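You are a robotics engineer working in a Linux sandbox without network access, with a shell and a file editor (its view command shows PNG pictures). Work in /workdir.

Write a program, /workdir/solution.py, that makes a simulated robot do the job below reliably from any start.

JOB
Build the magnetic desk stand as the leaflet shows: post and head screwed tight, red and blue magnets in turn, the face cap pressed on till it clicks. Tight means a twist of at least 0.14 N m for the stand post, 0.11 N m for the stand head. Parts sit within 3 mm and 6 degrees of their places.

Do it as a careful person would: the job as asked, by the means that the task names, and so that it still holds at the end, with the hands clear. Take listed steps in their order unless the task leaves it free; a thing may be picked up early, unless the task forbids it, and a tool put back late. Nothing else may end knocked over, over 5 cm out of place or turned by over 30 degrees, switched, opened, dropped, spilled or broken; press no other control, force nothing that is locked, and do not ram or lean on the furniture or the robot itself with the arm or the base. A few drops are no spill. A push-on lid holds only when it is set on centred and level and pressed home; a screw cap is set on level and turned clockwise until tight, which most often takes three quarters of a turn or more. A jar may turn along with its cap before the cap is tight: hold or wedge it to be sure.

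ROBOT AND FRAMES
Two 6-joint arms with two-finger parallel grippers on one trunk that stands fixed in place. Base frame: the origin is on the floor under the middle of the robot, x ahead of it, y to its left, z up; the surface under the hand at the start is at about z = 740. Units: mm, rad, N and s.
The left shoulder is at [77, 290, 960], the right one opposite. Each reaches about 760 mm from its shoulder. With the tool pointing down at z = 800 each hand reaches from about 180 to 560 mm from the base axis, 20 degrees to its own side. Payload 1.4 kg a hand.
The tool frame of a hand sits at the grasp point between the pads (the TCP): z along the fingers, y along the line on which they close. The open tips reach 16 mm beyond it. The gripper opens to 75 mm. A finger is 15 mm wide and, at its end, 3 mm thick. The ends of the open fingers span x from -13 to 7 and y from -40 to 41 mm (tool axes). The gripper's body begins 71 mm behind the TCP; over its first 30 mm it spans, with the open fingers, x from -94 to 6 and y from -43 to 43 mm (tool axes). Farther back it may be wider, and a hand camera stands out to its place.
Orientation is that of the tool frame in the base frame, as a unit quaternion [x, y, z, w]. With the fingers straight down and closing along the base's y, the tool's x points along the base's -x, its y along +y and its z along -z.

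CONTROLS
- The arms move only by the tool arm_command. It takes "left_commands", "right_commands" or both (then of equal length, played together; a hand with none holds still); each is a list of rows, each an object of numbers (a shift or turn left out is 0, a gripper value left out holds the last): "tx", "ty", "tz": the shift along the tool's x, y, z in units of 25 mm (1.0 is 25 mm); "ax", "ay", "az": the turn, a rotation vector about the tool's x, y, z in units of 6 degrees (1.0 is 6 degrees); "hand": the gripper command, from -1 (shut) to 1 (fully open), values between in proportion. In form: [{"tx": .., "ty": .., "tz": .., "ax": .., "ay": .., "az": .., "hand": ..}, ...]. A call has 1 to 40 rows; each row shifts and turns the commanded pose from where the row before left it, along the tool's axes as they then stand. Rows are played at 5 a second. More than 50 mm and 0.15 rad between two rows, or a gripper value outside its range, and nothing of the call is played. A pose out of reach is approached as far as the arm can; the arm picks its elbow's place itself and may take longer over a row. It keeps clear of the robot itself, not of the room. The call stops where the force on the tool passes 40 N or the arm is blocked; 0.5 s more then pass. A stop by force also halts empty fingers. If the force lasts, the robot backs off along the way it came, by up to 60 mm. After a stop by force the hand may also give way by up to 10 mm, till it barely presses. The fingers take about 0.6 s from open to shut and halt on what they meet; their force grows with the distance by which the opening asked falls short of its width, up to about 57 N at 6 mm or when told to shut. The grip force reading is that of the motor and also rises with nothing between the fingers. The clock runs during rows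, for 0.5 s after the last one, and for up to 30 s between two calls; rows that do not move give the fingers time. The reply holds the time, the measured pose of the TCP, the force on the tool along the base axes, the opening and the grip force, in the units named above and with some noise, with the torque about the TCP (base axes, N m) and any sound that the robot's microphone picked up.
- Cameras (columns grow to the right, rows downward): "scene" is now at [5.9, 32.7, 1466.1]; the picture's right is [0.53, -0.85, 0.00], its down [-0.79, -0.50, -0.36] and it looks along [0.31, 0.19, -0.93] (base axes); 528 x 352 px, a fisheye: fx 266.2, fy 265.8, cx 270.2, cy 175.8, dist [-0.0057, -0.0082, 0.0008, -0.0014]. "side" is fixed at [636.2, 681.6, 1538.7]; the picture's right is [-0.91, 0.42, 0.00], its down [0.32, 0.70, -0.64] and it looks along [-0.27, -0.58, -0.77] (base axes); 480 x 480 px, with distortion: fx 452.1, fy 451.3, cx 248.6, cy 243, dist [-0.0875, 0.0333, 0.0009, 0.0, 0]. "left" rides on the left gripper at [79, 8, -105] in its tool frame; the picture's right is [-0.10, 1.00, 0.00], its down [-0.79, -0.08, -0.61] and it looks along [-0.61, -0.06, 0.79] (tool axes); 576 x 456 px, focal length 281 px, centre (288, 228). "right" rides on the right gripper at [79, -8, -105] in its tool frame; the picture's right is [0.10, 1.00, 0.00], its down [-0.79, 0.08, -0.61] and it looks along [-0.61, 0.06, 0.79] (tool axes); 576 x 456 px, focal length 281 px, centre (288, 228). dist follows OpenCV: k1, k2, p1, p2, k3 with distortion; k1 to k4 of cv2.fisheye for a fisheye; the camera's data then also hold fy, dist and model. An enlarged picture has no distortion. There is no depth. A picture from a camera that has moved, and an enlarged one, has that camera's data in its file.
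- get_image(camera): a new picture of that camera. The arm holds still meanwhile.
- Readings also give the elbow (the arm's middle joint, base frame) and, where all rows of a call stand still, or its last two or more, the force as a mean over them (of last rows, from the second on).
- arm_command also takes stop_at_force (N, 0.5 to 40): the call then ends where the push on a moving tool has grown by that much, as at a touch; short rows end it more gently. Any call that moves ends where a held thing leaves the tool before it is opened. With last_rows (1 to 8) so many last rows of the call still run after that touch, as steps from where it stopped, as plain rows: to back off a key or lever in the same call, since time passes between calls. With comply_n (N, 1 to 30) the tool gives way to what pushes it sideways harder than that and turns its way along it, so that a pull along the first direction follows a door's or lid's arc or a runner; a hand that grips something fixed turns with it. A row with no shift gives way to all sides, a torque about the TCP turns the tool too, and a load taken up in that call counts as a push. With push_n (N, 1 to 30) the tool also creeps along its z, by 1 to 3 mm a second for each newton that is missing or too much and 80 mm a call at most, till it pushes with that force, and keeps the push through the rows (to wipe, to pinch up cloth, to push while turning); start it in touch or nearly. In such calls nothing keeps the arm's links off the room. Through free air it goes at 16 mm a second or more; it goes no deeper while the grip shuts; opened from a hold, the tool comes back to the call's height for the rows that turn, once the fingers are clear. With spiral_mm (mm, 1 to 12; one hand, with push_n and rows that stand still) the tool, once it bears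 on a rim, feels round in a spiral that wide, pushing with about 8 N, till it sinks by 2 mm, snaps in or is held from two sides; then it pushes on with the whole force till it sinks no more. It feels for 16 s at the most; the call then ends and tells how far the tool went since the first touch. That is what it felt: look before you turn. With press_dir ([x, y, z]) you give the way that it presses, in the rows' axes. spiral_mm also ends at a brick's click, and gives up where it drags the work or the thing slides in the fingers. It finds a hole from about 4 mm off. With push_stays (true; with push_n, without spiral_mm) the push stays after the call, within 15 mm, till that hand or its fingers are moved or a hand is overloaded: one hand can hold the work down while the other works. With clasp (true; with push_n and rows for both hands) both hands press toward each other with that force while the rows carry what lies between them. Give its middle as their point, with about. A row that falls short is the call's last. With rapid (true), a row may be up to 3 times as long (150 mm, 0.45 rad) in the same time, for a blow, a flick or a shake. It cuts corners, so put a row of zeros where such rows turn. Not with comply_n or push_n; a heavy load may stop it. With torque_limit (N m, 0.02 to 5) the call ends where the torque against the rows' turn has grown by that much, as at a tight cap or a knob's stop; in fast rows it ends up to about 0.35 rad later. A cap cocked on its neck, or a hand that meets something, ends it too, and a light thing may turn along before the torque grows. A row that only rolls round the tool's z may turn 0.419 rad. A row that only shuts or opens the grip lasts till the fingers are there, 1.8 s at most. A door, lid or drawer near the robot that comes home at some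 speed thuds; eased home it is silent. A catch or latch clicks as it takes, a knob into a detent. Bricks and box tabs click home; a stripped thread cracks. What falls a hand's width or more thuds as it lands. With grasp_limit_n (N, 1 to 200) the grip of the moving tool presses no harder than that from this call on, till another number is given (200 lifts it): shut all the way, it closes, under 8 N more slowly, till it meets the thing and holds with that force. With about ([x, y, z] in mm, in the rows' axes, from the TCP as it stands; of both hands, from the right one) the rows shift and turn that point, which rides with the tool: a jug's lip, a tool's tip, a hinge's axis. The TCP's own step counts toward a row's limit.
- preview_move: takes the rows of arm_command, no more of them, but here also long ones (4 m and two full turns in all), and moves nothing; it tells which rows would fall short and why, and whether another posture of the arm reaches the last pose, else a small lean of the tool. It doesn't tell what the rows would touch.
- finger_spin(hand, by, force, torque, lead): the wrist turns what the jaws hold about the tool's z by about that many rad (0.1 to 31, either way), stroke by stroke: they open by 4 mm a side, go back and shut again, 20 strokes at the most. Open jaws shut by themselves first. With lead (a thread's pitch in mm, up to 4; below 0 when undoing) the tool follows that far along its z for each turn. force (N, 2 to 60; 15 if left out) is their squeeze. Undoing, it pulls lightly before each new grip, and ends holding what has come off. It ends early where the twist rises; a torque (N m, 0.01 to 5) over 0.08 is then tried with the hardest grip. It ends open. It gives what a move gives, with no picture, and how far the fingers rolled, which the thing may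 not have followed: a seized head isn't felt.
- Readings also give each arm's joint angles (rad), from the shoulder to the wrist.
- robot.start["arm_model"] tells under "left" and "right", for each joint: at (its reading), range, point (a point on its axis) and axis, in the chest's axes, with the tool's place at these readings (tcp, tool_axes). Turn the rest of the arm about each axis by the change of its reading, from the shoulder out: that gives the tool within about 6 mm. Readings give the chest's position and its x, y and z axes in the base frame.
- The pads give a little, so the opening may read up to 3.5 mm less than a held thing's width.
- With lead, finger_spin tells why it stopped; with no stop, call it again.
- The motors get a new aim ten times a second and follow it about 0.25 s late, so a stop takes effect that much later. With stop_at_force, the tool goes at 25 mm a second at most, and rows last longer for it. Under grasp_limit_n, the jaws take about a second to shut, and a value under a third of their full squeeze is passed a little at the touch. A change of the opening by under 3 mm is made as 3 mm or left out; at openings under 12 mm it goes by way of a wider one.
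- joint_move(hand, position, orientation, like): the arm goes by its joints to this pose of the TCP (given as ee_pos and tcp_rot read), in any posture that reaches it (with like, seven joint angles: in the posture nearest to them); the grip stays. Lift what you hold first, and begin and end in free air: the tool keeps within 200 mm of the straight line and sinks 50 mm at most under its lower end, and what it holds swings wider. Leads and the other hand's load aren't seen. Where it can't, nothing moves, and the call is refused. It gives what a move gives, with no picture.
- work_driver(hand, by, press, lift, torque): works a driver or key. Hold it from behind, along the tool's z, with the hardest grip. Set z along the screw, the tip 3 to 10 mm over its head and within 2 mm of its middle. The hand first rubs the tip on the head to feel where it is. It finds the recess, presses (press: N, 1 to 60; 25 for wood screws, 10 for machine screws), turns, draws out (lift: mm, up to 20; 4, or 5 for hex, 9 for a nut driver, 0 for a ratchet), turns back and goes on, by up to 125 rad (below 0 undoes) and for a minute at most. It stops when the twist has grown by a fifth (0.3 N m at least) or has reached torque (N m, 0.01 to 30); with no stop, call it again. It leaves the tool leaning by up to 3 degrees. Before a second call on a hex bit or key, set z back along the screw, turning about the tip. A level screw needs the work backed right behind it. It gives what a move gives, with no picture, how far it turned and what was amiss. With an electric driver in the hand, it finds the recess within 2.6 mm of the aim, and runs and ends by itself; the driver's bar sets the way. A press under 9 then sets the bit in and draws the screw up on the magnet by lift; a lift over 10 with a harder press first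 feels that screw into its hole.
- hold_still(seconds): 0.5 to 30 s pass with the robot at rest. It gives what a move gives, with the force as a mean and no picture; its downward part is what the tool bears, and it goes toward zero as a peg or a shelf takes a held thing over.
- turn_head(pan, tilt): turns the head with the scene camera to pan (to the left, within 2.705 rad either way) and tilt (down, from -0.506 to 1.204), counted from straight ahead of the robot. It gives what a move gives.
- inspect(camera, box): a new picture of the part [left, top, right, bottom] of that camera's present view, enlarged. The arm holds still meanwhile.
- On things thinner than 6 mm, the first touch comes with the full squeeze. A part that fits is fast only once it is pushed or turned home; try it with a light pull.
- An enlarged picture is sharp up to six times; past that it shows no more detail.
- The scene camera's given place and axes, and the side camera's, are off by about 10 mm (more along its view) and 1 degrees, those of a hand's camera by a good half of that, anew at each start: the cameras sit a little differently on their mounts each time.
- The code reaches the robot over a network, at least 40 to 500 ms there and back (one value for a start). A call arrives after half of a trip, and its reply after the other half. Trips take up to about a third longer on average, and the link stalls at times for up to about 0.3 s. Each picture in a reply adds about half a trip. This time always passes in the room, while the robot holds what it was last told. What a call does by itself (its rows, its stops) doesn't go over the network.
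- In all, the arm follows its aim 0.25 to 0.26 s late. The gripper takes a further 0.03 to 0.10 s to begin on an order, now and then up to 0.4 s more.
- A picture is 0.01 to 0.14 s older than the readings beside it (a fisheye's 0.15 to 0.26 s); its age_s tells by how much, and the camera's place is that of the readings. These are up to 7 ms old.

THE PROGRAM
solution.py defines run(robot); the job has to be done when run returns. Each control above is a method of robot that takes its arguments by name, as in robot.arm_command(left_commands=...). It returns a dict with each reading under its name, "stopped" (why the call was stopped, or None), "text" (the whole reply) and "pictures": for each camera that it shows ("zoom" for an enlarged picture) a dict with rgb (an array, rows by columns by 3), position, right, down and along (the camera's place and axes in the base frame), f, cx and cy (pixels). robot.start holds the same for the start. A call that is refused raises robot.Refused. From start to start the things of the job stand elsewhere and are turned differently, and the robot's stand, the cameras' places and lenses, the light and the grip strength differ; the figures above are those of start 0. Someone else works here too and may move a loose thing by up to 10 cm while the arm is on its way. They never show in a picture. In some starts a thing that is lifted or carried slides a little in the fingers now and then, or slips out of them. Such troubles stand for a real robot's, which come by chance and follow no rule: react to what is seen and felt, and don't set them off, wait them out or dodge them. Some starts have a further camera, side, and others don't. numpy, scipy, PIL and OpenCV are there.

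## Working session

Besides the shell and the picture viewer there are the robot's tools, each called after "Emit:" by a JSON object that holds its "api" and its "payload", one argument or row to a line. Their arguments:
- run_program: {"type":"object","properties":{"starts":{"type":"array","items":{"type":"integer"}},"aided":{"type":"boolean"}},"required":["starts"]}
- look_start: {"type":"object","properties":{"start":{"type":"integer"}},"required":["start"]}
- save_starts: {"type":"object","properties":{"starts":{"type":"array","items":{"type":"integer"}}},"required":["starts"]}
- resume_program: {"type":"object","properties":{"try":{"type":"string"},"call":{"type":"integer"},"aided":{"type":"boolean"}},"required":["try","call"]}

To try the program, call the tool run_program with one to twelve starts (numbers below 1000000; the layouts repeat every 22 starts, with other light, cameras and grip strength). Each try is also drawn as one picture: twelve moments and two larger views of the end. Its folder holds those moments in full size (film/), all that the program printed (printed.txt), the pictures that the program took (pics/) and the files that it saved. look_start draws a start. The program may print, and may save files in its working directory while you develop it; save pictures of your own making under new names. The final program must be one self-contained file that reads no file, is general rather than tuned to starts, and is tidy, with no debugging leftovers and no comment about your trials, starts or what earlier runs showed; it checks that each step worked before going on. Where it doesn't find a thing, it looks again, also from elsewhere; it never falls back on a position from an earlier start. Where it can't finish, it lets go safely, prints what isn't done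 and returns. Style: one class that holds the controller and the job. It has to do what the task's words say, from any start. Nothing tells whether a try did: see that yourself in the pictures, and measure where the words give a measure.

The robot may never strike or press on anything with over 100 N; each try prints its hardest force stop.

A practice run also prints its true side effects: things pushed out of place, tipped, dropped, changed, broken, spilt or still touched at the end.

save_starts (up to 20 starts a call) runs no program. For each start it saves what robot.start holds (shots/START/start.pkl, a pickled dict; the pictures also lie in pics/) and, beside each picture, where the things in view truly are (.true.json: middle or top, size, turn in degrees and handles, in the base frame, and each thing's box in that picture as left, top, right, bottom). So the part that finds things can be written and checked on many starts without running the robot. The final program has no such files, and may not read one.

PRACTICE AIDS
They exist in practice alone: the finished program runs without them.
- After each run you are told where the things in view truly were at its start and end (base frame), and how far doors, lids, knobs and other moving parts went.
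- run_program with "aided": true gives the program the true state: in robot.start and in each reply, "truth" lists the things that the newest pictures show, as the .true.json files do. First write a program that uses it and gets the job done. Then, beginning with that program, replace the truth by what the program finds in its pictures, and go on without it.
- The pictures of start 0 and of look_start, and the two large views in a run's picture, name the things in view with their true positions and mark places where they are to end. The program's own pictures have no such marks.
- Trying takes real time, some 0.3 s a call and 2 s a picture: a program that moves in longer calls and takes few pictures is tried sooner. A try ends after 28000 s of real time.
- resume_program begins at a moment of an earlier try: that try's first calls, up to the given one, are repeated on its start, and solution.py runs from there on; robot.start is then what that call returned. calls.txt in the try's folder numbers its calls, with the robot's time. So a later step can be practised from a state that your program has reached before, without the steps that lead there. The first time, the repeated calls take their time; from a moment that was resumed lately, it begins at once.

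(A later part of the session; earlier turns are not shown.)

```bash
cd /workdir && cat src/20_arm.py src/25_find.py
```

```text
# ---------------------------------------------------------------- the arm

PLATFORM = hull(corners((-165, -480, 0), (162, 480, 860)))      # taken down to the floor: a hand would hook under it
BODY = [hull(corners((-300, -700, 0), (172, 700, 865))), prism(80, 0, 1005, 51, 300), prism(80, 0, 1005, 51, -300)]


def arm_base(hand):
    return np.array([60.0, 300.0 * SIDE[hand], 960.0])


def chain(hand, a):
    """The tool pose and the six joint axes (points, directions) at joint angles a."""
    base = arm_base(hand)
    R0 = rot_z(a[0])
    shoulder = base + 20 * R0[:, 0]
    elbow = shoulder + R0 @ rot_y(a[1]) @ (0, 0, UPPER_ARM)
    wrist = elbow + R0 @ rot_y(a[1] + a[2]) @ (-FOREARM[1], 0, FOREARM[0])
    R3 = R0 @ rot_y(a[1] + a[2] + a[3])
    knuckle = wrist + WRIST * R3[:, 2]
    R = R3 @ rot_x(-a[4]) @ rot_z(a[5])
    points = np.array([base, shoulder, elbow, wrist, knuckle, knuckle])
    axes = np.array([R0[:, 2], R0[:, 1], R0[:, 1], R0[:, 1], -R3[:, 0], R[:, 2]])
    return frame(knuckle + R @ TOOL, R), points, axes


def forward(hand, a):
    return chain(hand, a)[0]


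def jacobian(hand, a, point=None):
    """How a point on the tool shifts (mm) and the tool turns (rad) with each joint."""
    T, points, axes = chain(hand, a)
    return np.r_[np.cross(axes, (T[:3, 3] if point is None else point) - points).T, axes.T]


def backward(hand, T):
    """The joint angles for tool pose T; where the arm is too short, they stretch it."""
    R = T[:3, :3]
    w = T[:3, 3] - R @ TOOL - arm_base(hand)
    a0 = heading(w)
    local = rot_z(-a0) @ R
    a4 = math.asin(np.clip(local[1, 2], -1, 1))
    pitch = math.atan2(local[0, 2], local[2, 2]) % (2 * math.pi)
    a5 = heading((rot_y(pitch) @ rot_x(-a4)).T @ local[:, 0])
    out = math.hypot(w[0], w[1]) - 20 - WRIST * math.sin(pitch)
    up = w[2] - WRIST * math.cos(pitch)
    fore = math.hypot(*FOREARM)
    c = (out * out + up * up - UPPER_ARM ** 2 - fore ** 2) / (2 * UPPER_ARM * fore)
    c = min(max(c, -1.0), 1.0)
    bend = math.acos(c)
    a1 = math.atan2(out, up) - math.atan2(fore * math.sin(bend), UPPER_ARM + fore * c)
    a2 = bend + math.atan2(FOREARM[1], FOREARM[0])
    return np.array([a0, a1, a2, pitch - a1 - a2, a4, a5])


def levers(a):
    """How far out the wrist is from the shoulder, the elbow and the wrist's pitch joint."""
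    forearm = FOREARM[0] * math.sin(a[1] + a[2]) - FOREARM[1] * math.cos(a[1] + a[2])
    return np.cumsum([WRIST * math.sin(a[1] + a[2] + a[3]), forearm, UPPER_ARM * math.sin(a[1])])[::-1]


def sag(a, x):
    """How far the arm's own weight bends each joint beyond its reading."""
    return np.r_[0, x[11:14] * levers(a) / 500, 0, 0]


def burden(a):
    """By what factor the arm's own weight changes each joint's friction."""
    return np.r_[1, 0.24 + abs(levers(a)[0]) / 500, 1, 1, 1, 1]


def arm_balls(hand, a, width):
    """Balls in the tool frame that cover the gripper, the wrist and the forearm."""
    T, points, axes = chain(hand, a)
    balls = [(*(points[4] + out * axes[4]), 36) for out in (45, 72)]
    balls += [(*p, 42) for p in np.linspace(points[3], points[2], 6)]
    return np.r_[gripper_balls(round(width)), moved_balls(inverse(T), np.array(balls))]


def body_room(hand, a, width):
    """The room between the gripper and the robot's own body, of which the robot keeps it clear."""
    return clearance(moved_balls(forward(hand, a), gripper_balls(round(width))), BODY)


def true_pose(hand, a, x):
    """The tool pose at read angles a, given the arm's errors x: base, joint zeros, sag and hand."""
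    T = forward(hand, a + x[5:11] + sag(a, x))
    return nudged(shifted(turned(T, rot_exp((x[3], x[4], 0)), arm_base(hand)), x[:3]), x[14:20])


def tool_axes(yaw, pitch):
    """The tool with its pads closing level, facing along yaw, its tips leaning forward by pitch."""
    return rot_z(yaw) @ np.diag([-1.0, 1.0, -1.0]) @ rot_y(-pitch)


# ---------------------------------------------------------------- finding things in a wide view

def resting(kind, R):
    """The pose of a part turned by R that lies on the plane z = 0 with its middle over the origin."""
    points = part_balls(kind)[:, :3]
    x, y, _ = R @ (0, 0, points[:, 2].max() / 2)
    return frame((-x, -y, -(points @ R.T)[:, 2].min()), R)


@functools.lru_cache(maxsize=None)
def rests(kind):
    """The poses in which a part may lie: the upright ones, and those on its side or askew."""
    def around(count, degrees, tilt=0.0, spin=0):
        return [resting(kind, rot_z(k * degrees / count * DEG) @ rot_y(tilt * DEG) @ rot_z(spin * DEG))
                for k in range(count)]

    upright = around(*{"foot": (12, 180), "ballast": (18, 180), "head": (4, 60)}.get(kind, (1, 0)))
    if kind == "head":
        return upright, around(12, 360, 36.5) + around(12, 360, 36.5, 30) + around(6, 360, 16) + around(6, 360, 16, 30)
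    askew = {"foot": (0, 0), "ballast": (18, 180, 90), "post": (48, 360, 90), "cover": (8, 360, 14),
             "cap": (8, 360, 16)}
    return upright, around(*askew.get(kind, (9, 180, 90)))


def middle_of(kind, T):
    return apply(T, (0, 0, part_balls(kind)[:, 2].max() / 2))


def distance(kind, A, B):
    return np.linalg.norm(middle_of(kind, A) - middle_of(kind, B))


def rated(view, kind, fit, taken=()):
    """A fit, marked down where other things have the same edges, such as like parts at the taken poses."""
    T, info, share = fit
    if kind == "post" and tilt_of(T) > 60 * DEG:        # any long edge could pass for its side, but not for its ends
        share = math.sqrt(share * fit_shape(view, POST_ENDS, T, (T, spread(*[0.5] * 6)), (4, 3, 2))[2])
    if SHAPES[kind] is MAGNET:
        inside = 0.7 * seen_edges(view, MAGNET, T)[1] + 0.3 * project(view, middle_of(kind, T))
        columns, rows = inside.astype(int).clip(0, np.subtract(view["lab"].shape[1::-1], 1)).T
        warmth = view["lab"][rows, columns, 2].sum() / max(len(rows), 1)
        share *= (warmth if kind == "red" else -warmth) > -2
    return T, info, share * all(distance(kind, T, other) > 10 for other in taken)


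def colour_mask(view, colour):
    low, high, least = COLOURS[colour]
    a, b = view["lab"][..., 1], view["lab"][..., 2]
    hue = np.degrees(np.arctan2(b, a))
    return (((hue - low) % 360 < high - low) & (np.hypot(a, b) > least)).astype(np.uint8)


def silhouette(view, points):
    mask = np.zeros(view["lab"].shape[:2], np.uint8)
    return cv2.fillConvexPoly(mask, cv2.convexHull(project(view, points).clip(-1e4, 1e4).astype(np.int32)), 1)


def blurred(mask, sigma):
    return cv2.GaussianBlur(mask.astype(np.float32), (0, 0), sigma)


def patches(mask, pixel):
    """Where a colour covers more than a few small parts could."""
    return grown((blurred(mask, 22 / pixel) > 0.22).astype(np.uint8), 14 / pixel)


def colour_spots(mask, radius):
    """The middles of round patches of about that radius (px), the fullest first."""
    fill = blurred(mask, 0.6 * radius)
    spots = []
    while fill.max() > 0.35 and len(spots) < 12:
        spots.append(cv2.minMaxLoc(fill)[3])
        cv2.circle(fill, spots[-1], int(1.75 * radius), 0, -1)
    return spots


def mat_outline(view):
    """The green mat's pose, roughly, from its patch of colour."""
    _, labels, stats, _ = cv2.connectedComponentsWithStats(colour_mask(view, "mat"))
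    if len(stats) < 2:
        raise Trouble("the pallet is not seen")
    mask = labels == 1 + np.argmax(stats[1:, cv2.CC_STAT_AREA])
    rim = cv2.convexHull(np.argwhere(mask)[:, ::-1])[:, 0]
    middle, size, degrees = cv2.minAreaRect(on_level(view, rim, MAT)[:, :2].astype(np.float32))
    if np.abs(np.sort(size) / 2 / PALLET - 1).max() > 0.2:
        raise Trouble("the pallet is not seen")
    return frame((*middle, MAT), rot_z(wrap((degrees + 90 * (size[0] > size[1])) * DEG, math.pi))), mask


def mat_pose(view):
    """The mat's rough pose and, from its edges, its exact one."""
    rough, mask = mat_outline(view)
    patch = {**view, "lab": 50 * blurred(np.dstack([mask] * 3), 1.0)}
    seen, _, share = fit_shape(patch, MAT_SHAPE, rough, (rough, spread(30, 30, 30, 3, 3, 3)), (20, 12, 8, 5, 3, 2))
    if share < 0.5:
        raise Trouble("the pallet is not seen")
    return rough, seen


def unbent(picture, pose):
    """A fisheye picture as a plain view."""
    height, width = picture["rgb"].shape[:2]
    lens = np.array([[picture["f"], 0, picture["cx"]], [0, picture.get("fy", picture["f"]), picture["cy"]], [0, 0, 1]])
    plain = np.array([[picture["f"], 0, width], [0, picture["f"], height], [0, 0, 1]])
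    grid = cv2.fisheye.initUndistortRectifyMap(lens, np.array(picture["dist"], float), np.eye(3), plain,
                                               (2 * width, 2 * height), cv2.CV_32FC1)
    rgb = cv2.remap(picture["rgb"], *grid, cv2.INTER_LINEAR)
    return make_view({"rgb": rgb, "f": picture["f"], "cx": width, "cy": height}, pose), np.dstack(grid)


def stitched(pictures, pose, points):
    """Enlarged pictures from one standpoint, joined into one view that shows the points."""
    f = 1.15 * np.linalg.norm(points.mean(0) - pose[:3, 3])
    px = project({"pose": pose, "f": f, "centre": np.zeros(2)}, points)
    centre, size = -px.min(0), tuple(np.ptp(px, axis=0).astype(int))
    total, weight = 0, 1e-6
    for picture in pictures:
        scale = f / picture["f"]
        shift = centre - 0.5 - scale * (np.array([picture["cx"], picture["cy"]]) - 0.5)
        warp = np.c_[scale * np.eye(2), shift]
        inside = np.pad(np.ones(np.subtract(picture["rgb"].shape[:2], 4), np.uint8), 2)
        share = cv2.warpAffine(cv2.distanceTransform(inside, cv2.DIST_C, 3), warp, size)[..., None] ** 2
        total = total + share * cv2.warpAffine(picture["rgb"], warp, size, flags=cv2.INTER_CUBIC)
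        weight = weight + share
    return make_view({"rgb": (total / weight).round().astype(np.uint8), "f": f, "cx": centre[0], "cy": centre[1]}, pose)
```

```bash
cd /workdir && cat src/30_ctrl.py
```

```text
class DeskStandJob:
    def __init__(self, robot):
        self.robot = robot
        self.now = robot.start
        self.aim = {hand: self.angles(hand) for hand in SIDE}
        self.waypoint = dict(self.aim)                          # where each arm last stood in free air
        self.rounding = {hand: np.eye(4) for hand in SIDE}      # what rounding the rows has added to the aim
        self.lag = {hand: DEAD_BAND.copy() for hand in SIDE}
        self.doubt = {hand: AIM_DOUBT.copy() for hand in SIDE}
        self.kick = {hand: np.array([KICK, KICK]) for hand in SIDE}
        self.errors = {hand: np.zeros(len(ARM_SPREAD)) for hand in SIDE}
        self.sightings = {hand: [] for hand in SIDE}
        self.lens = {hand: inverse(self.read_pose(hand)) @ self.given_pose(robot.start["pictures"][hand])
                     for hand in SIDE}
        self.optics = {name: (p["f"], np.array(p["rgb"].shape[1::-1], float))
                       for name, p in robot.start["pictures"].items()}
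        self.out = set(SIDE)        # the hands that are not parked
        self.held = None            # the part in a hand; its "grasp" is its pose in the tool frame
        self.parts = []             # each with its "kind", its "pose" and whether it is "built" in
        self.foot = None
        self.eye = None             # the pose of the head's camera
        self.table = None           # the table's axes: the pose that the pallet had at first
        self.pallet = None
        self.leaflet = None
        self.bench = []             # the solids of the table, the leaflet and the robot's platform
        self.mishaps = []           # the tool's poses at which something went wrong
        self.misses = []            # the parts that were not where they seemed to be
        self.brace = np.zeros(3)    # the moment with which a hand keeps the stand flat while it screws
        self.clicked = False

    # ------------------------------------------------------------ readings

    def read_pose(self, hand):
        return frame(self.now[hand + "_ee_pos"], Rotation.from_quat(self.now[hand + "_tcp_rot"]).as_matrix())

    @staticmethod
    def given_pose(picture):
        u, _, v = np.linalg.svd(np.array([picture["right"], picture["down"], picture["along"]], float).T)
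        return frame(picture["position"], u @ v)

    def angles(self, hand):
        """The joint angles, made finer with the tool's pose, since all readings are rounded."""
        q, s = self.now[hand + "_joint angles"], SIDE[hand]
        a = np.array([-s * q[0], q[1], q[3], q[4], s * (q[5] - math.pi / 2), -s * q[6]])
        T, read = forward(hand, a), self.read_pose(hand)
        weight = np.r_[[1 / 0.08] * 3, [1 / 0.001] * 3]
        J = jacobian(hand, a) * weight[:, None]
        miss = np.r_[read[:3, 3] - T[:3, 3], rot_log(read[:3, :3] @ T[:3, :3].T)] * weight
        return a + np.linalg.solve(J.T @ J + np.eye(6) / 0.0006 ** 2, J.T @ miss)

    def tool(self, hand, a=None):
        return true_pose(hand, self.angles(hand) if a is None else a, self.errors[hand])

    def opening(self, hand):
        return self.now[hand + "_gripper_width"]

    # ------------------------------------------------------------ joint angles for a pose

    def solve(self, hand, T):
        """The angles to be read when the tool truly stands at T. They may lie beyond the joints' ranges."""
        x = self.errors[hand]
        bare = T @ inverse(nudged(np.eye(4), x[14:20]))
        a = backward(hand, turned(shifted(bare, -x[:3]), rot_exp((-x[3], -x[4], 0)), arm_base(hand)))
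        return a - x[5:11] - sag(a - x[5:11], x)

    @staticmethod
    def within_reach(hand, a, margin, width=75):
        """Whether the arm can take these angles, and rise a little from there with its elbow still."""
        return (np.all(a > JOINT_LOW + margin) and np.all(a < JOINT_HIGH - margin) and
                all(body_room(hand, a + rise * np.array([0, -1, 0, 0.6, 0, 0]), width) > 0 for rise in (0, 0.2)))

    def above(self, hand, T, point, height):
        """Angles that hold a point of the tool above where T has it, with the elbow already as at T."""
        a = self.solve(hand, T)
        if np.any(a < JOINT_LOW - 0.08) or np.any(a > JOINT_HIGH + 0.08):
            raise Trouble("the place is out of reach")
        return self.solve_with(hand, shifted(T, height * UP), point, ELBOW_STILL, a.clip(JOINT_LOW, JOINT_HIGH))

    def solve_with(self, hand, T, point, free, a=None, slide=False):
        """Angles near a that put a point of the tool where T has it, and the rest near T, by the free joints.

        With slide, the shoulder is to do the last part of the way later."""
        a = self.angles(hand) if a is None else a.copy()
        start = a.copy()
        moving = free | (SHOULDER & slide)
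        weight = np.r_[10, 10, 10, 150, 150, 150]
        for _ in range(4):
            now = self.tool(hand, a)
            here = apply(now, point)
            miss = np.r_[apply(T, point) - here, rot_log(T[:3, :3] @ now[:3, :3].T)]
            J = jacobian(hand, a + self.errors[hand][5:11], here)[:, moving]
            a[moving] += np.linalg.lstsq(J * weight[:, None], miss * weight, rcond=None)[0]
        return np.clip(np.where(free, a, start), JOINT_LOW, JOINT_HIGH)

    # ------------------------------------------------------------ moving

    def play(self, hand, aims, width=None, rest=0, **options):
        """Lead the motors through a list of joint aims, one row each unless a step is too long."""
        rows, last = [], self.aim[hand]
        for aim in aims:
            for n in itertools.count(1):
                poses = [forward(hand, last + (aim - last) * k / n) for k in range(n + 1)]
                steps = np.array([offset(A, B) for A, B in zip(poses, poses[1:])])
                if np.all(np.linalg.norm(steps.reshape(-1, 2, 3), axis=2) < (45, 0.14)):
                    break
            for A, B in zip(poses, poses[1:]):
                row = (offset(A @ self.rounding[hand], B) / ROW_GRAIN).round() * ROW_GRAIN
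                self.rounding[hand] = nudged(np.eye(4), offset(B, nudged(A @ self.rounding[hand], row)))
                rows.append(dict(zip(("tx", "ty", "tz", "ax", "ay", "az"), map(float, row / ROW_UNITS))))
            last = aim
        rows += [{"tx": 0.0} for _ in range(rest)]
        if width is not None:
            rows[0]["hand"] = float(np.clip(width / 37.55 - 1, -1, 1))
        self.aim[hand] = last
        for first in range(0, len(rows), 40):
            self.now = self.robot.arm_command(**{hand + "_commands": rows[first:first + 40]}, **options)
            self.clicked |= any(sound in self.now["text"].partition("heard:")[2] for sound in ("snap", "click"))
            if self.now["stopped"] or "out of reach" in self.now["text"]:
                for each in SIDE if self.now["stopped"] else [hand]:        # a stop resets the aims of both arms
                    self.aim[each], self.rounding[each] = self.angles(each), np.eye(4)
                    self.doubt[each] = AIM_DOUBT * (4 if each == hand else 1)
                raise Trouble("the arm did not get there: " + (self.now["stopped"] or "out of reach"))

    def steer(self, hand, goal, free=ALL_JOINTS, pace=30.0, width=None, touching=False):
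        """Take the free joints to goal. Friction keeps each behind its aim, so aim ahead by that lag."""
        start = self.angles(hand)
        step = np.where(free & (np.abs(goal - start) > 0.2 * DEAD_BAND), goal - start, 0)
        rows = math.ceil(max(np.abs(step * (450, 450, 400, 300, 250, 250)).max() / pace, 1))
        path, still = np.linspace(start, start + step, rows + 1), self.slack(hand)
        self.play(hand, [np.where(step == 0, still, self.lead(hand, a, np.sign(step))) for a in path], width, rest=3)
        moved = self.angles(hand) - start
        if not touching and np.abs(moved).max() > 2 * DEG:
            self.note_lag(hand, np.sign(step) * (moved * np.sign(step) > 2 * DEG))

    def lead(self, hand, a, way):
        """The aim at which the joints, moving that way, come to angles a."""
        return a + way * self.lag[hand] * burden(a) - DROOP

    def note_lag(self, hand, way):
        """The motors' aim cannot be read. Correct it and the joints' lags by where a free move has ended."""
        a, moved, doubt = self.angles(hand), way != 0, self.doubt[hand] + AIM_DOUBT / 2000
        miss = (self.lead(hand, a, way) - self.aim[hand]) * moved
        if np.abs(miss[4:]).max() > 1.5 * DEG:      # the robot has bent the way to keep clear of itself
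            doubt[:6, :6] += 9 * AIM_DOUBT[:6, :6]
        rates = np.linalg.inv(jacobian(hand, self.aim[hand], np.array([400.0, 0, 850])))
        H = np.c_[rates, -np.diag(way * burden(a))][moved]
        expected = H @ doubt @ H.T + np.diag(SCATTER[moved] ** 2)
        limit = 2 * np.sqrt(np.diag(expected))
        gain = doubt @ H.T @ np.linalg.inv(expected)
        change = gain @ np.clip(miss[moved], -limit, limit)
        self.aim[hand] = self.aim[hand] + rates @ change[:6]
        self.lag[hand] += change[6:]
        self.doubt[hand] = doubt - gain @ H @ doubt

    def slack(self, hand):
        """The aims at which the joints stay where they are and push nothing."""
        return np.r_[self.aim[hand][0], (self.angles(hand) - DROOP)[1:]]

    def trim(self, hand, T, point, within=0.3, rise=None):
        """Line a point of the tool up with T by short pulses, which move a sticking joint less than a steady pull.

        The height is set to within rise mm; without rise the point is put on the shoulder's arc through its goal."""
        free = WRIST_JOINTS | (SHOULDER & (rise is not None))
        enough = np.array([1, (rise or 1) / 450, 1, within / 240, within / 170, 0.6 * DEG])
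        for _ in range(12):
            start = self.angles(hand)
            step = self.solve_with(hand, T, point, free) - start
            if abs(step[1]) < enough[1]:
                step = self.solve_with(hand, shifted(T, self.height_over(hand, T, point) * UP * free[1]), point,
                                       WRIST_JOINTS, slide=True) - start
            way = np.sign(step) * (np.abs(step) > enough)
            if not way.any():
                return
            want = np.minimum(np.abs(step), np.where(SHOULDER, 0.5, 1) * DEG)
            rest, side = self.slack(hand), ((way > 0).astype(int), np.arange(6))
            pulse = way * burden(start) * (self.kick[hand][side] + want / KICK_GAIN)
            self.play(hand, [rest + pulse, rest], rest=2)
            moved = self.angles(hand) - start
            short = np.abs(way) * want - way * moved
            self.kick[hand][side] = np.clip(self.kick[hand][side] + 0.45 * short / KICK_GAIN, 0.4 * KICK, 2 * KICK)
            crept = LIFTING_JOINTS & (way == 0) & (np.abs(moved) > 0.2 * DEG)
            sprung = WRIST_JOINTS & (np.abs(pulse) > 3.2 * DEG) & (way * moved < 0.15 * DEG)
            if crept.any() or sprung.any():     # the aim that pulls this joint is not where it was thought
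                self.doubt[hand] += AIM_DOUBT / (8 if sprung.any() else 20)
                self.note_lag(hand, np.sign(moved) * crept - way * sprung)
        if np.abs(step[:5]).max() > 1.1 * DEG or abs(step[1]) > enough[1] + 0.4 * DEG:
            self.doubt[hand] += 4 * AIM_DOUBT
            raise Trouble("the hand cannot be lined up")

    def height_over(self, hand, T, point):
        return (apply(self.tool(hand), point) - apply(T, point))[2]

    def glide(self, hand, T, point, pace=8.0, touching=False):
        """A short move up or down with the elbow kept still."""
        self.steer(hand, self.solve_with(hand, T, point, ELBOW_STILL), ELBOW_STILL, pace, touching=touching)

    def sink(self, hand, depth):
        """Lower the tool by the shoulder alone, so that the other joints stay as they were trimmed."""
        a = self.angles(hand)
        self.steer(hand, a - SHOULDER * depth / jacobian(hand, a)[2, 1], SHOULDER, 3, touching=True)

    @staticmethod
    def pressing(hand, a, point, force, moment=0 * UP):
        """The extra aim with which the joints push a point with a force (N) and turn it with a moment (N m)."""
        return np.r_[force / 1000, moment] @ jacobian(hand, a, point) / STIFFNESS

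    def wiggle(self, hand, T, point, depth):
        """Lean lightly on a held part and shove it to and fro over T, harder and harder, till it has sunk by depth."""
        start = self.tool(hand)
        here = apply(start, point)
        toward = heading(apply(T, point) - here)
        for force in np.arange(1.5, 4.4, 0.4):
            a = self.solve_with(hand, shifted(T, (self.height_over(hand, T, point) - 4) * UP), point, ELBOW_STILL)
            shoves = [rot_z(toward + turn * DEG) @ (force, 0, 0) for turn in (0, 180, 60, 240, 120, 300)]
            pushes, aim = np.repeat([0 * UP, *shoves, 0 * UP], 2, 0) - 2.5 * UP, self.lead(hand, a, SHOULDER)
            self.play(hand, [aim + self.pressing(hand, a, here, push) for push in pushes], rest=1)
            if self.height_over(hand, start, point) < -depth:
                return

    def set_jaws(self, hand, width, squeeze=200):
        self.play(hand, [self.slack(hand)], width, rest=6 if width == 0 else 3, grasp_limit_n=squeeze)

    # ------------------------------------------------------------ room to move

    def obstacles(self, but=()):
        solids = self.bench + placed(PALLET_SOLIDS, self.pallet) if self.bench else []
        for part in self.parts:
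            if part is not self.held and not any(part is p for p in but):
                solids += placed(SHAPES[part["kind"]]["solids"], part["pose"])
        return solids

    def travel(self, hand, goal, width=None):
        """Go to far joint angles, over whatever is in the way and no higher."""
        for other in self.out - {hand}:
            self.park(other)
        self.out.add(hand)
        load = moved_balls(self.held["grasp"], part_balls(self.held["kind"])) if self.held else np.zeros((0, 4))
        solids, start, widest = self.obstacles(), self.angles(hand), max(width or 0, self.opening(hand))

        def room(a):
            balls = moved_balls(self.tool(hand, a), np.r_[arm_balls(hand, a, widest), load])
            return min(clearance(balls, solids), body_room(hand, a, widest) + 10)

        def plumb(a, z):
            T = self.tool(hand, a)
            return np.clip(self.solve(hand, shifted(T, (z - T[2, 3]) * UP)), JOINT_LOW + 0.06, JOINT_HIGH - 0.06)

        def swung(a, z):
            for _ in range(60):
                lack = z - self.tool(hand, a)[2, 3]
                if lack < 2:
                    break
                joint = 1 if body_room(hand, a, widest) > 30 and a[1] > -0.4 or a[2] < 1.2 else 2
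                a = np.clip(a + min(lack / 400, 0.04) * (np.eye(6)[3] - np.eye(6)[joint]), JOINT_LOW, JOINT_HIGH - 0.06)
            return a

        def shortfall(a, b, least):
            return max(least - min(room(c) for c in np.linspace(a, b, int(np.abs(b - a).max() / 0.025) + 2)), 0)

        def climb(a, z):
            climbs = [(shortfall(a, b, min(room(a) - 2, 12)), b) for b in (swung(a, z), plumb(a, z))]
            return min(climbs, key=lambda c: c[0])

        ways, level = [], max(self.tool(hand, a)[2, 3] for a in (start, goal))
        for z in level + np.arange(0, 300, 15):
            (leaving, up), (arriving, over) = climb(start, z), climb(goal, z)
            crossing = shortfall(up, over, 15)
            ways.append((leaving + crossing + arriving, up, over))
            if not crossing:
                break
        _, up, over = min(ways, key=lambda way: way[0])
        for a, b, pace in ((start, up, 25), (up, over, 25 if self.held else 40), (over, goal, 20)):
            if np.abs(b - a).max() > 0.3 * DEG:
                self.steer(hand, b, pace=pace, width=width if b is not up else None)
            self.waypoint[hand] = b

    def park(self, hand):
        others, self.out = self.out - {hand}, {hand}
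        self.travel(hand, backward(hand, frame((208, 476 * SIDE[hand], 980), tool_axes(SIDE[hand] * 50 * DEG, 0))))
        self.out = others

    # ------------------------------------------------------------ cameras

    def zoom(self, camera, box):
        return self.robot.inspect(camera=camera, box=[int(round(b)) for b in box])["pictures"]["zoom"]

    def look(self, hand, points, margin):
        """An enlarged view of some points, with margin mm around them, through the hand's camera."""
        f, size = self.optics[hand]
        camera = {"pose": self.tool(hand) @ self.lens[hand], "f": f, "centre": size / 2}
        px = project(camera, points)
        pad = margin * f / np.linalg.norm(np.mean(points, 0) - camera["pose"][:3, 3])
        low, high = np.clip(px.min(0) - pad, 0, size), np.clip(px.max(0) + pad, 0, size)
        half = size / 2 * np.clip(((high - low) / size).max(), 1 / 6, 1)
        middle = np.clip((low + high) / 2, half, size - half)
        view = make_view(self.zoom(hand, np.r_[middle - half, middle + half]), self.tool(hand) @ self.lens[hand])
        view["hand"], view["angles"] = hand, self.angles(hand)
        return view

    def screened(self, view, *but):
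        """The view, knowing what hides what: the fingers and all parts but those named."""
        view["screens"] = []
        if "hand" in view:
            tool = self.tool(view["hand"])
            view["screens"] += placed(finger_solids(self.opening(view["hand"])), tool)
        for part in self.parts:
            if not any(part is p for p in but):
                pose = tool @ part["grasp"] if part is self.held else part["pose"]
                view["screens"] += placed(SHAPES[part["kind"]]["solids"], pose)
        return view

    # ------------------------------------------------------------ calibration

    def learn(self, view, seen, info, known, doubt):
        """Correct the arm's errors with a part that was seen at one pose and is known to be at another."""
        hand = view["hand"]
        weight = loosened(info, np.linalg.inv(spread(*doubt)))
        in_tool = inverse(self.tool(hand, view["angles"])) @ seen
        self.sightings[hand].append((view["angles"], in_tool, known, np.linalg.cholesky(weight).T))

        def misses(y):
            out = [W @ offset(known, true_pose(hand, a, y * ARM_SPREAD) @ rel)
                   for a, rel, known, W in self.sightings[hand]]
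            return np.concatenate([m / (1 + m @ m / 20) ** 0.25 for m in out] + [y])

        self.errors[hand] = ARM_SPREAD * least_squares(misses, self.errors[hand] / ARM_SPREAD, method="lm", ftol=1e-3).x
        view["pose"] = self.tool(hand) @ self.lens[hand]
        return self.tool(hand) @ in_tool

    def stance(self, hand, point, far, swing, pitch):
        """Angles at which the hand's camera looks at a point from that far, or None."""
        yaw = heading(point - arm_base(hand)) + swing
        for more in np.arange(0, 30, 5) * DEG:
            camera = frame(R=tool_axes(yaw, pitch + more)) @ self.lens[hand]
            T = frame(point - camera[:3, 3] - far * camera[:3, 2], tool_axes(yaw, pitch + more))
            for _ in range(12):
                balls = moved_balls(T, arm_balls(hand, self.solve(hand, T), 60))
                if clearance(balls, self.obstacles()) > (25 if self.sightings[hand] else 50):
                    break
                T = shifted(T, 10 * UP)
            if self.within_reach(hand, self.solve(hand, T), 0.15):
                return self.solve(hand, T)
        return None

    def free_spots(self, hand, radius):
        """Places on the mat with the room around each, those handy for the hand first."""
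        spots = apply(self.pallet, lattice((PALLET[0] - radius - 8, PALLET[1] - radius - 8, 0), 20))
        apart = [np.linalg.norm((spots[:, None] - part_points(p["kind"], p["pose"]))[..., :2], axis=2).min(1)
                 for p in self.parts if p is not self.held]
        apart.append(np.hypot(*(spots - self.foot["pose"][:3, 3])[:, :2].T) - 50)
        apart += [np.hypot(*(spots - apply(self.pallet, peg))[:, :2].T) - 5 for peg in PEGS]
        room = np.min(apart, 0) - radius
        reach = np.hypot(*(spots - arm_base(hand))[:, :2].T)
        order = np.argsort(np.abs(reach - 400) / 10 - np.minimum(room, 45))
        return [spots[i] for i in order if room[i] > 15]

    def find_fingers(self, hand):
        """Find where the camera sits on its gripper, from the fingertips seen against the mat."""
        for spot in self.free_spots(hand, 40)[::5][:5]:
            a = self.stance(hand, spot, 230, 0, 0)
            if a is None:
                continue
            self.travel(hand, a, width=56)
            self.set_jaws(hand, 56)
            tool, shape = self.tool(hand), finger_shape(self.opening(hand))
            view = self.look(hand, apply(tool, np.vstack(shape["lines"])), 12)
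            T, _, share = find_shape(view, shape, [tool], 16, spread(6, 6, 6, 0.6, 0.6, 0.6), deep=12)
            if share > 0.8:
                self.lens[hand] = inverse(T) @ view["pose"]
                return
        raise Trouble("the %s camera does not show its fingertips" % hand)

    def calibrate(self, hand):
        """Learn how the arm's true pose differs from its readings, by looking at the foot from several sides."""
        self.sightings[hand], self.errors[hand], stood = [], 0 * ARM_SPREAD, self.foot["pose"][:3, 3]
        self.find_fingers(hand)
        self.sight_foot(hand)
        self.survey()
        if np.linalg.norm(self.foot["pose"][:3, 3] - stood) > 4:
            raise Trouble("the foot has been moved")

    def place_platform(self):
        """The head's camera may have put all things some way off. The arms tell where the robot is among them."""
        T = frame((260, 0, 780), tool_axes(0, 0))
        ahead = np.mean([(self.tool(hand, backward(hand, T)) - T)[0, 3] for hand in SIDE])
        self.bench += placed([PLATFORM], frame((ahead, 0, 0)))

    def sight_foot(self, hand):
        foot, known = self.foot, self.foot["pose"]
        points = part_points("foot", known)
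        for far, swing, pitch, doubt in STANCES:
            a = self.stance(hand, known[:3, 3] + 15 * UP, far, swing * DEG, pitch * DEG)
            if a is None:
                continue
            self.travel(hand, a, width=75)
            doubt = doubt if self.sightings[hand] else 60
            view = self.screened(self.look(hand, points, doubt), foot)
            seen, info, share = find_shape(view, SHAPES["foot"], [known], doubt, spread(doubt, doubt, doubt, 5, 5, 5),
                                           deep=doubt / 3)
            if share > 0.4:
                self.learn(view, seen, info, known, SIGHTING)
        if len(self.sightings[hand]) < 4:
            raise Trouble("the %s camera does not show the foot" % hand)
```

```bash
cd /workdir && cat src/40_survey.py
```

```text
    # ------------------------------------------------------------ taking stock

    def level_under(self, points):
        """The height of what lies under each point: the table, the mat or the stand."""
        points = np.asarray(points, float)
        on_pallet = np.all(np.abs(apply(inverse(self.pallet), points)[..., :2]) < PALLET, axis=-1)
        level = np.where(on_pallet, MAT, TABLE)
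        for part in self.parts:
            if part["built"] and part["kind"] in DECKS:
                radius, height = DECKS[part["kind"]]
                over = np.linalg.norm((points - part["pose"][:3, 3])[..., :2], axis=-1) < radius
                level = np.where(over & (points[..., 2] > part["pose"][2, 3]), part["pose"][2, 3] + height, level)
        return level

    def overview(self):
        """A sharp view of the pallet and the table around it through the head's camera."""
        self.withdraw()
        self.robot.turn_head(pan=0.0, tilt=1.0)
        self.now = self.robot.hold_still(seconds=0.5)
        whole = self.robot.get_image(camera="scene")["pictures"]["scene"]
        rough, source = unbent(whole, self.eye if self.foot else self.given_pose(whole))
        table = self.table if self.foot else mat_outline(rough)[0]
        pictures = []
        for y in (-310, 0, 310):
            px = project(rough, apply(table, corners((-215, y - 175, -12), (280, y + 175, -12)))).astype(np.float32)
            px = cv2.remap(source, px[None], None, cv2.INTER_LINEAR, borderMode=cv2.BORDER_REPLICATE)[0]
            px = px.clip(0, self.optics["scene"][1])
            pictures.append(self.zoom("scene", np.r_[px.min(0), px.max(0)]))
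        return stitched(pictures, rough["pose"], apply(table, corners((-215, -480, -12), (280, 480, -12))))

    def find_bench(self, view):
        """Set the head's camera right by the level mat, then find the leaflet."""
        rough, seen = mat_pose(view)
        self.table = self.pallet = frame(rough[:3, 3], rot_z(heading(seen[:3, 0])))
        self.eye = view["pose"] = self.table @ inverse(seen) @ view["pose"]
        poses = [self.table @ frame((215, 30, -12), rot_z(a * DEG)) for a in np.arange(-16, 17, 1.0)]
        fits = [fit_shape(view, LEAFLET, shifted(T, shift), (shifted(T, shift), spread(9, 9, 1, 0.5, 3, 2)))
                for T, shift in scan_shape(view, LEAFLET, poses, lattice((60, 170, 0), 4), 3, 5)]
        leaflet, _, share = max(fits, key=lambda fit: fit[2])
        self.leaflet = apply(leaflet if share > 0.4 else poses[16], LEAFLET_BULK)
        self.bench = [hull(apply(self.table, TABLE_BULK)), hull(self.leaflet)]

    def follow_pallet(self, view):
        """The pallet is loose, and takes along what lies on it."""
        _, seen = mat_pose(view)
        pallet = frame((*seen[:2, 3], MAT), rot_z(heading(seen[:3, 0])))
        for part in [p for p in self.parts if self.level_under(p["pose"][:3, 3]) > TABLE]:
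            part["pose"] = pallet @ inverse(self.pallet) @ part["pose"]
        self.pallet = pallet

    def by_colour(self, view, kind, pixel, ignored):
        """Fits of a coloured part at each patch of its colour."""
        fits = []
        for px in colour_spots(colour_mask(view, kind) & (1 - ignored), part_balls(kind)[:, 0].max() / pixel)[:6]:
            ray = view["pose"][:3, 3] + np.outer(np.arange(0, 1400, 1.0), sight(view, px))
            point = ray[np.argmax(ray[:, 2] < self.level_under(ray) + 6)] - 6 * UP
            poses = [shifted(T, point) for T in sum(rests(kind), [])]
            fits.append(find_shape(view, SHAPES[kind], poses, 3, spread(4, 4, 1, 2, 2, 20), slack=1))
        return fits

    def by_edges(self, view, kind, poses, pixel, ignored):
        """Fits of a part where the edges of some of its poses match best, anywhere on or around the pallet."""
        for rim in (*apply(self.pallet, RIMS), apply(self.table, TABLE_EDGE)) if kind == "post" else ():
            ignored = ignored | silhouette(view, rim)
        shape, maps = SHAPES[kind], edge_maps(view, 2) * (1 - ignored)
        places = apply(self.table, lattice(REGION, 3 * pixel) + (35, 0, 40))
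        places = np.r_[places, (places + 200 * UP)[self.level_under(places + 200 * UP) > self.level_under(places)]]
        places[:, 2] = self.level_under(places)
        px = project(view, places + middle_of(kind, poses[0])).astype(int)
        shown = (px >= 0).all(1) & (px < ignored.shape[::-1]).all(1)
        side = int(70 / pixel)
        density = np.sort([cv2.blur(m, (side, side)) for m in maps[::2]], 0)
        busy = (density[3] > 0.035) | (density[5] > 0.25) & (kind == "post")     # a post's edges run mostly one way
        places = places[shown][busy[px[shown, 1], px[shown, 0]]]
        cells, guesses = np.round((places - MAT * UP) / 110) @ (1, 100, 10000), []
        for cell in np.unique(cells):
            middle = places[cells == cell].mean(0)
            guesses += best_shifts({**view, "screens": []}, maps, shape, [shifted(T, middle) for T in poses],
                                   places[cells == cell] - middle, 20 / pixel, 2)
        poses = [shifted(T, shift) for _, T, shift in sorted(guesses, key=lambda g: -g[0])[:12 * STOCK[kind]]]
        fits = [fit_shape(view, shape, T, (T, spread(6, 6, 4, 6, 6, 15)), (7, 5, 4, 3, 2, 2)) for T in poses]
        return [rated(view, kind, fit) for fit in fits]

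    def credible(self, view, kind, T, ignored):
        """Whether a fit lies where a part could, shows for the most part, and has not proved false twice."""
        middle = middle_of(kind, T)
        px = np.clip(project(view, middle).astype(int)[::-1], 0, np.subtract(ignored.shape, 1))
        near = np.all(np.abs(apply(inverse(self.table), middle) - (35, 0, 0))[:2] < np.add(REGION[:2], 10))
        shown, whole = (len(seen_edges(v, SHAPES[kind], T)[0]) for v in (view, {**view, "screens": []}))
        misses = sum(distance(kind, T, p["pose"]) < 15 for p in self.misses if p["kind"] == kind)
        return near and not ignored[tuple(px)] and shown > 0.45 * whole and misses < 2

    def spot(self, view, kind, count, pixel, ignored):
        """Up to count poses at which a wide view shows a part of this kind, outside the ignored pixels."""
        def best(fits, least):
            found = []
            for T, _, share in sorted(fits, key=lambda fit: -fit[2]):
                apart = [distance(kind, T, P) for P in found]
                apart += [distance(kind, T, p["pose"]) / 2 for p in self.built(kind)]
                if share > least and min(apart, default=99) > 9 and self.credible(view, kind, T, ignored):
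                    found.append(T)
            return found[:count]

        if kind in COLOURS:
            return best(self.by_colour(view, kind, pixel, ignored), 0.3)
        upright, askew = rests(kind)
        fits = self.by_edges(view, kind, upright, pixel, ignored)
        if sum(not self.on_stand(T) for T in best(fits, CLEAR_SHARE[kind])) < count:
            fits += self.by_edges(view, kind, askew, pixel, ignored)
        if kind == "post":
            poses = [tipped(kind, self.pallet @ frame(PEGS[0]), yaw * DEG, PEG_LEAN) for yaw in range(0, 360, 10)]
            fits.append(find_shape(view, SHAPES[kind], poses, 3, spread(2, 2, 1, 2, 2, 2), slack=2))
        return best(fits, 0.75 * CLEAR_SHARE[kind])

    def take_stock(self, view):
        """Note where the loose parts lie that a wide view shows. Those it does not show keep their last places."""
        middle = on_level(view, np.array(view["lab"].shape[1::-1]) / 2, MAT)
        pixel = np.linalg.norm(middle - view["pose"][:3, 3]) / view["f"]
        gaudy = np.max([colour_mask(view, colour) for colour in ("red", "blue", "ring")], 0)
        blank = (view["lab"][..., 0] < 0.5).astype(np.uint8)
        ignored = silhouette(view, self.leaflet) | patches(gaudy, pixel) | grown(blank, 4)
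        for part in self.parts:
            if part["built"] and part["kind"] in COLOURS:
                ignored |= grown(silhouette(view, part_points(part["kind"], part["pose"])), 4 / pixel)
        self.screened(view, *self.loose())
        for kind, count in STOCK.items():
            count -= len(self.built(kind))
            poses = self.spot(view, kind, count, pixel, ignored) if count else []
            unseen = [p for p in self.loose(kind) if all(distance(kind, T, p["pose"]) > 25 for T in poses)]
            self.parts = [p for p in self.parts if p["built"] or p["kind"] != kind]
            charted = kind in COLOURS and "hand" not in view    # the head's camera places these more truly than an arm
            found = [dict(kind=kind, pose=self.settled(view, kind, T), built=False, charted=charted) for T in poses]
            self.parts += (found + unseen)[:count]
            for T in poses if kind in ("foot", "cover", "head", "cap") else ():
                ignored |= silhouette(view, part_points(kind, T))

    def loose(self, kind=None):
        return [p for p in self.parts if not p["built"] and kind in (None, p["kind"])]

    def built(self, kind=None):
        return [p for p in self.parts if p["built"] and kind in (None, p["kind"])]

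    def settled(self, view, kind, T):
        """A pose that was seen, made level if it nearly is, and moved along the line of sight till the part rests."""
        ray = middle_of(kind, T) - view["pose"][:3, 3]
        for axis in range(3 if kind == "ballast" else 1):
            if abs(T[2, 2 - axis]) > math.cos(7 * DEG):
                T = turned(T, rot_between(T[:3, 2 - axis] * np.sign(T[2, 2 - axis]), UP), middle_of(kind, T))
        if kind != "ballast" and abs(T[2, 2]) < math.sin(12 * DEG):
            T = turned(T, rot_between(T[:3, 2], T[:3, 2] * (1, 1, 0)), middle_of(kind, T))
        points = part_points(kind, T)
        inward = 5 * unit((middle_of(kind, T) - points) * (1, 1, 0))
        gap = (points[:, 2] - self.level_under(points + inward + 4 * UP)).min()
        ray[2] = min(ray[2], -0.6 * math.hypot(*ray[:2]))
        return shifted(T, -ray * gap / ray[2]) if abs(gap) < 14 else T

    def survey(self):
        """Find the stand and the loose parts with the head's camera."""
        view = self.overview()
        if self.foot:
            self.follow_pallet(view)
            with contextlib.suppress(Trouble):      # the hand's camera checks it again before it is touched
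                self.see_stand(view, self.foot, 110)
        else:
            self.find_bench(view)
        self.take_stock(view)
        if not self.foot:
            if not self.loose("foot"):
                raise Trouble("the foot is not seen")
            self.foot = self.loose("foot")[0]
            self.foot["built"] = True

    def search(self, kind):
        """Look for a part that the head's camera does not show, through the hands' cameras."""
        behind = self.foot["pose"][:3, 3] + (70, 0, 0)
        looks = [(behind, hand, swing * SIDE[hand]) for swing in (-20, -50) for hand in SIDE]
        for x, y in ((130, -220), (130, 220), (-80, 0), (-80, -250), (-80, 250), (130, -400), (130, 400)):
            looks.append((apply(self.pallet, (x, y, 0)), "left" if y > 0 else "right", 0))
        for place, hand, swing in sorted(looks, key=lambda look: look[1] not in self.out):
            a = self.stance(hand, place, 320, swing * DEG, 0)
            if a is not None:
                self.travel(hand, a, width=75)
                self.take_stock(self.look(hand, place[None], 140))
                if self.loose(kind):
                    return
        raise Trouble("no %s is found" % kind)
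```

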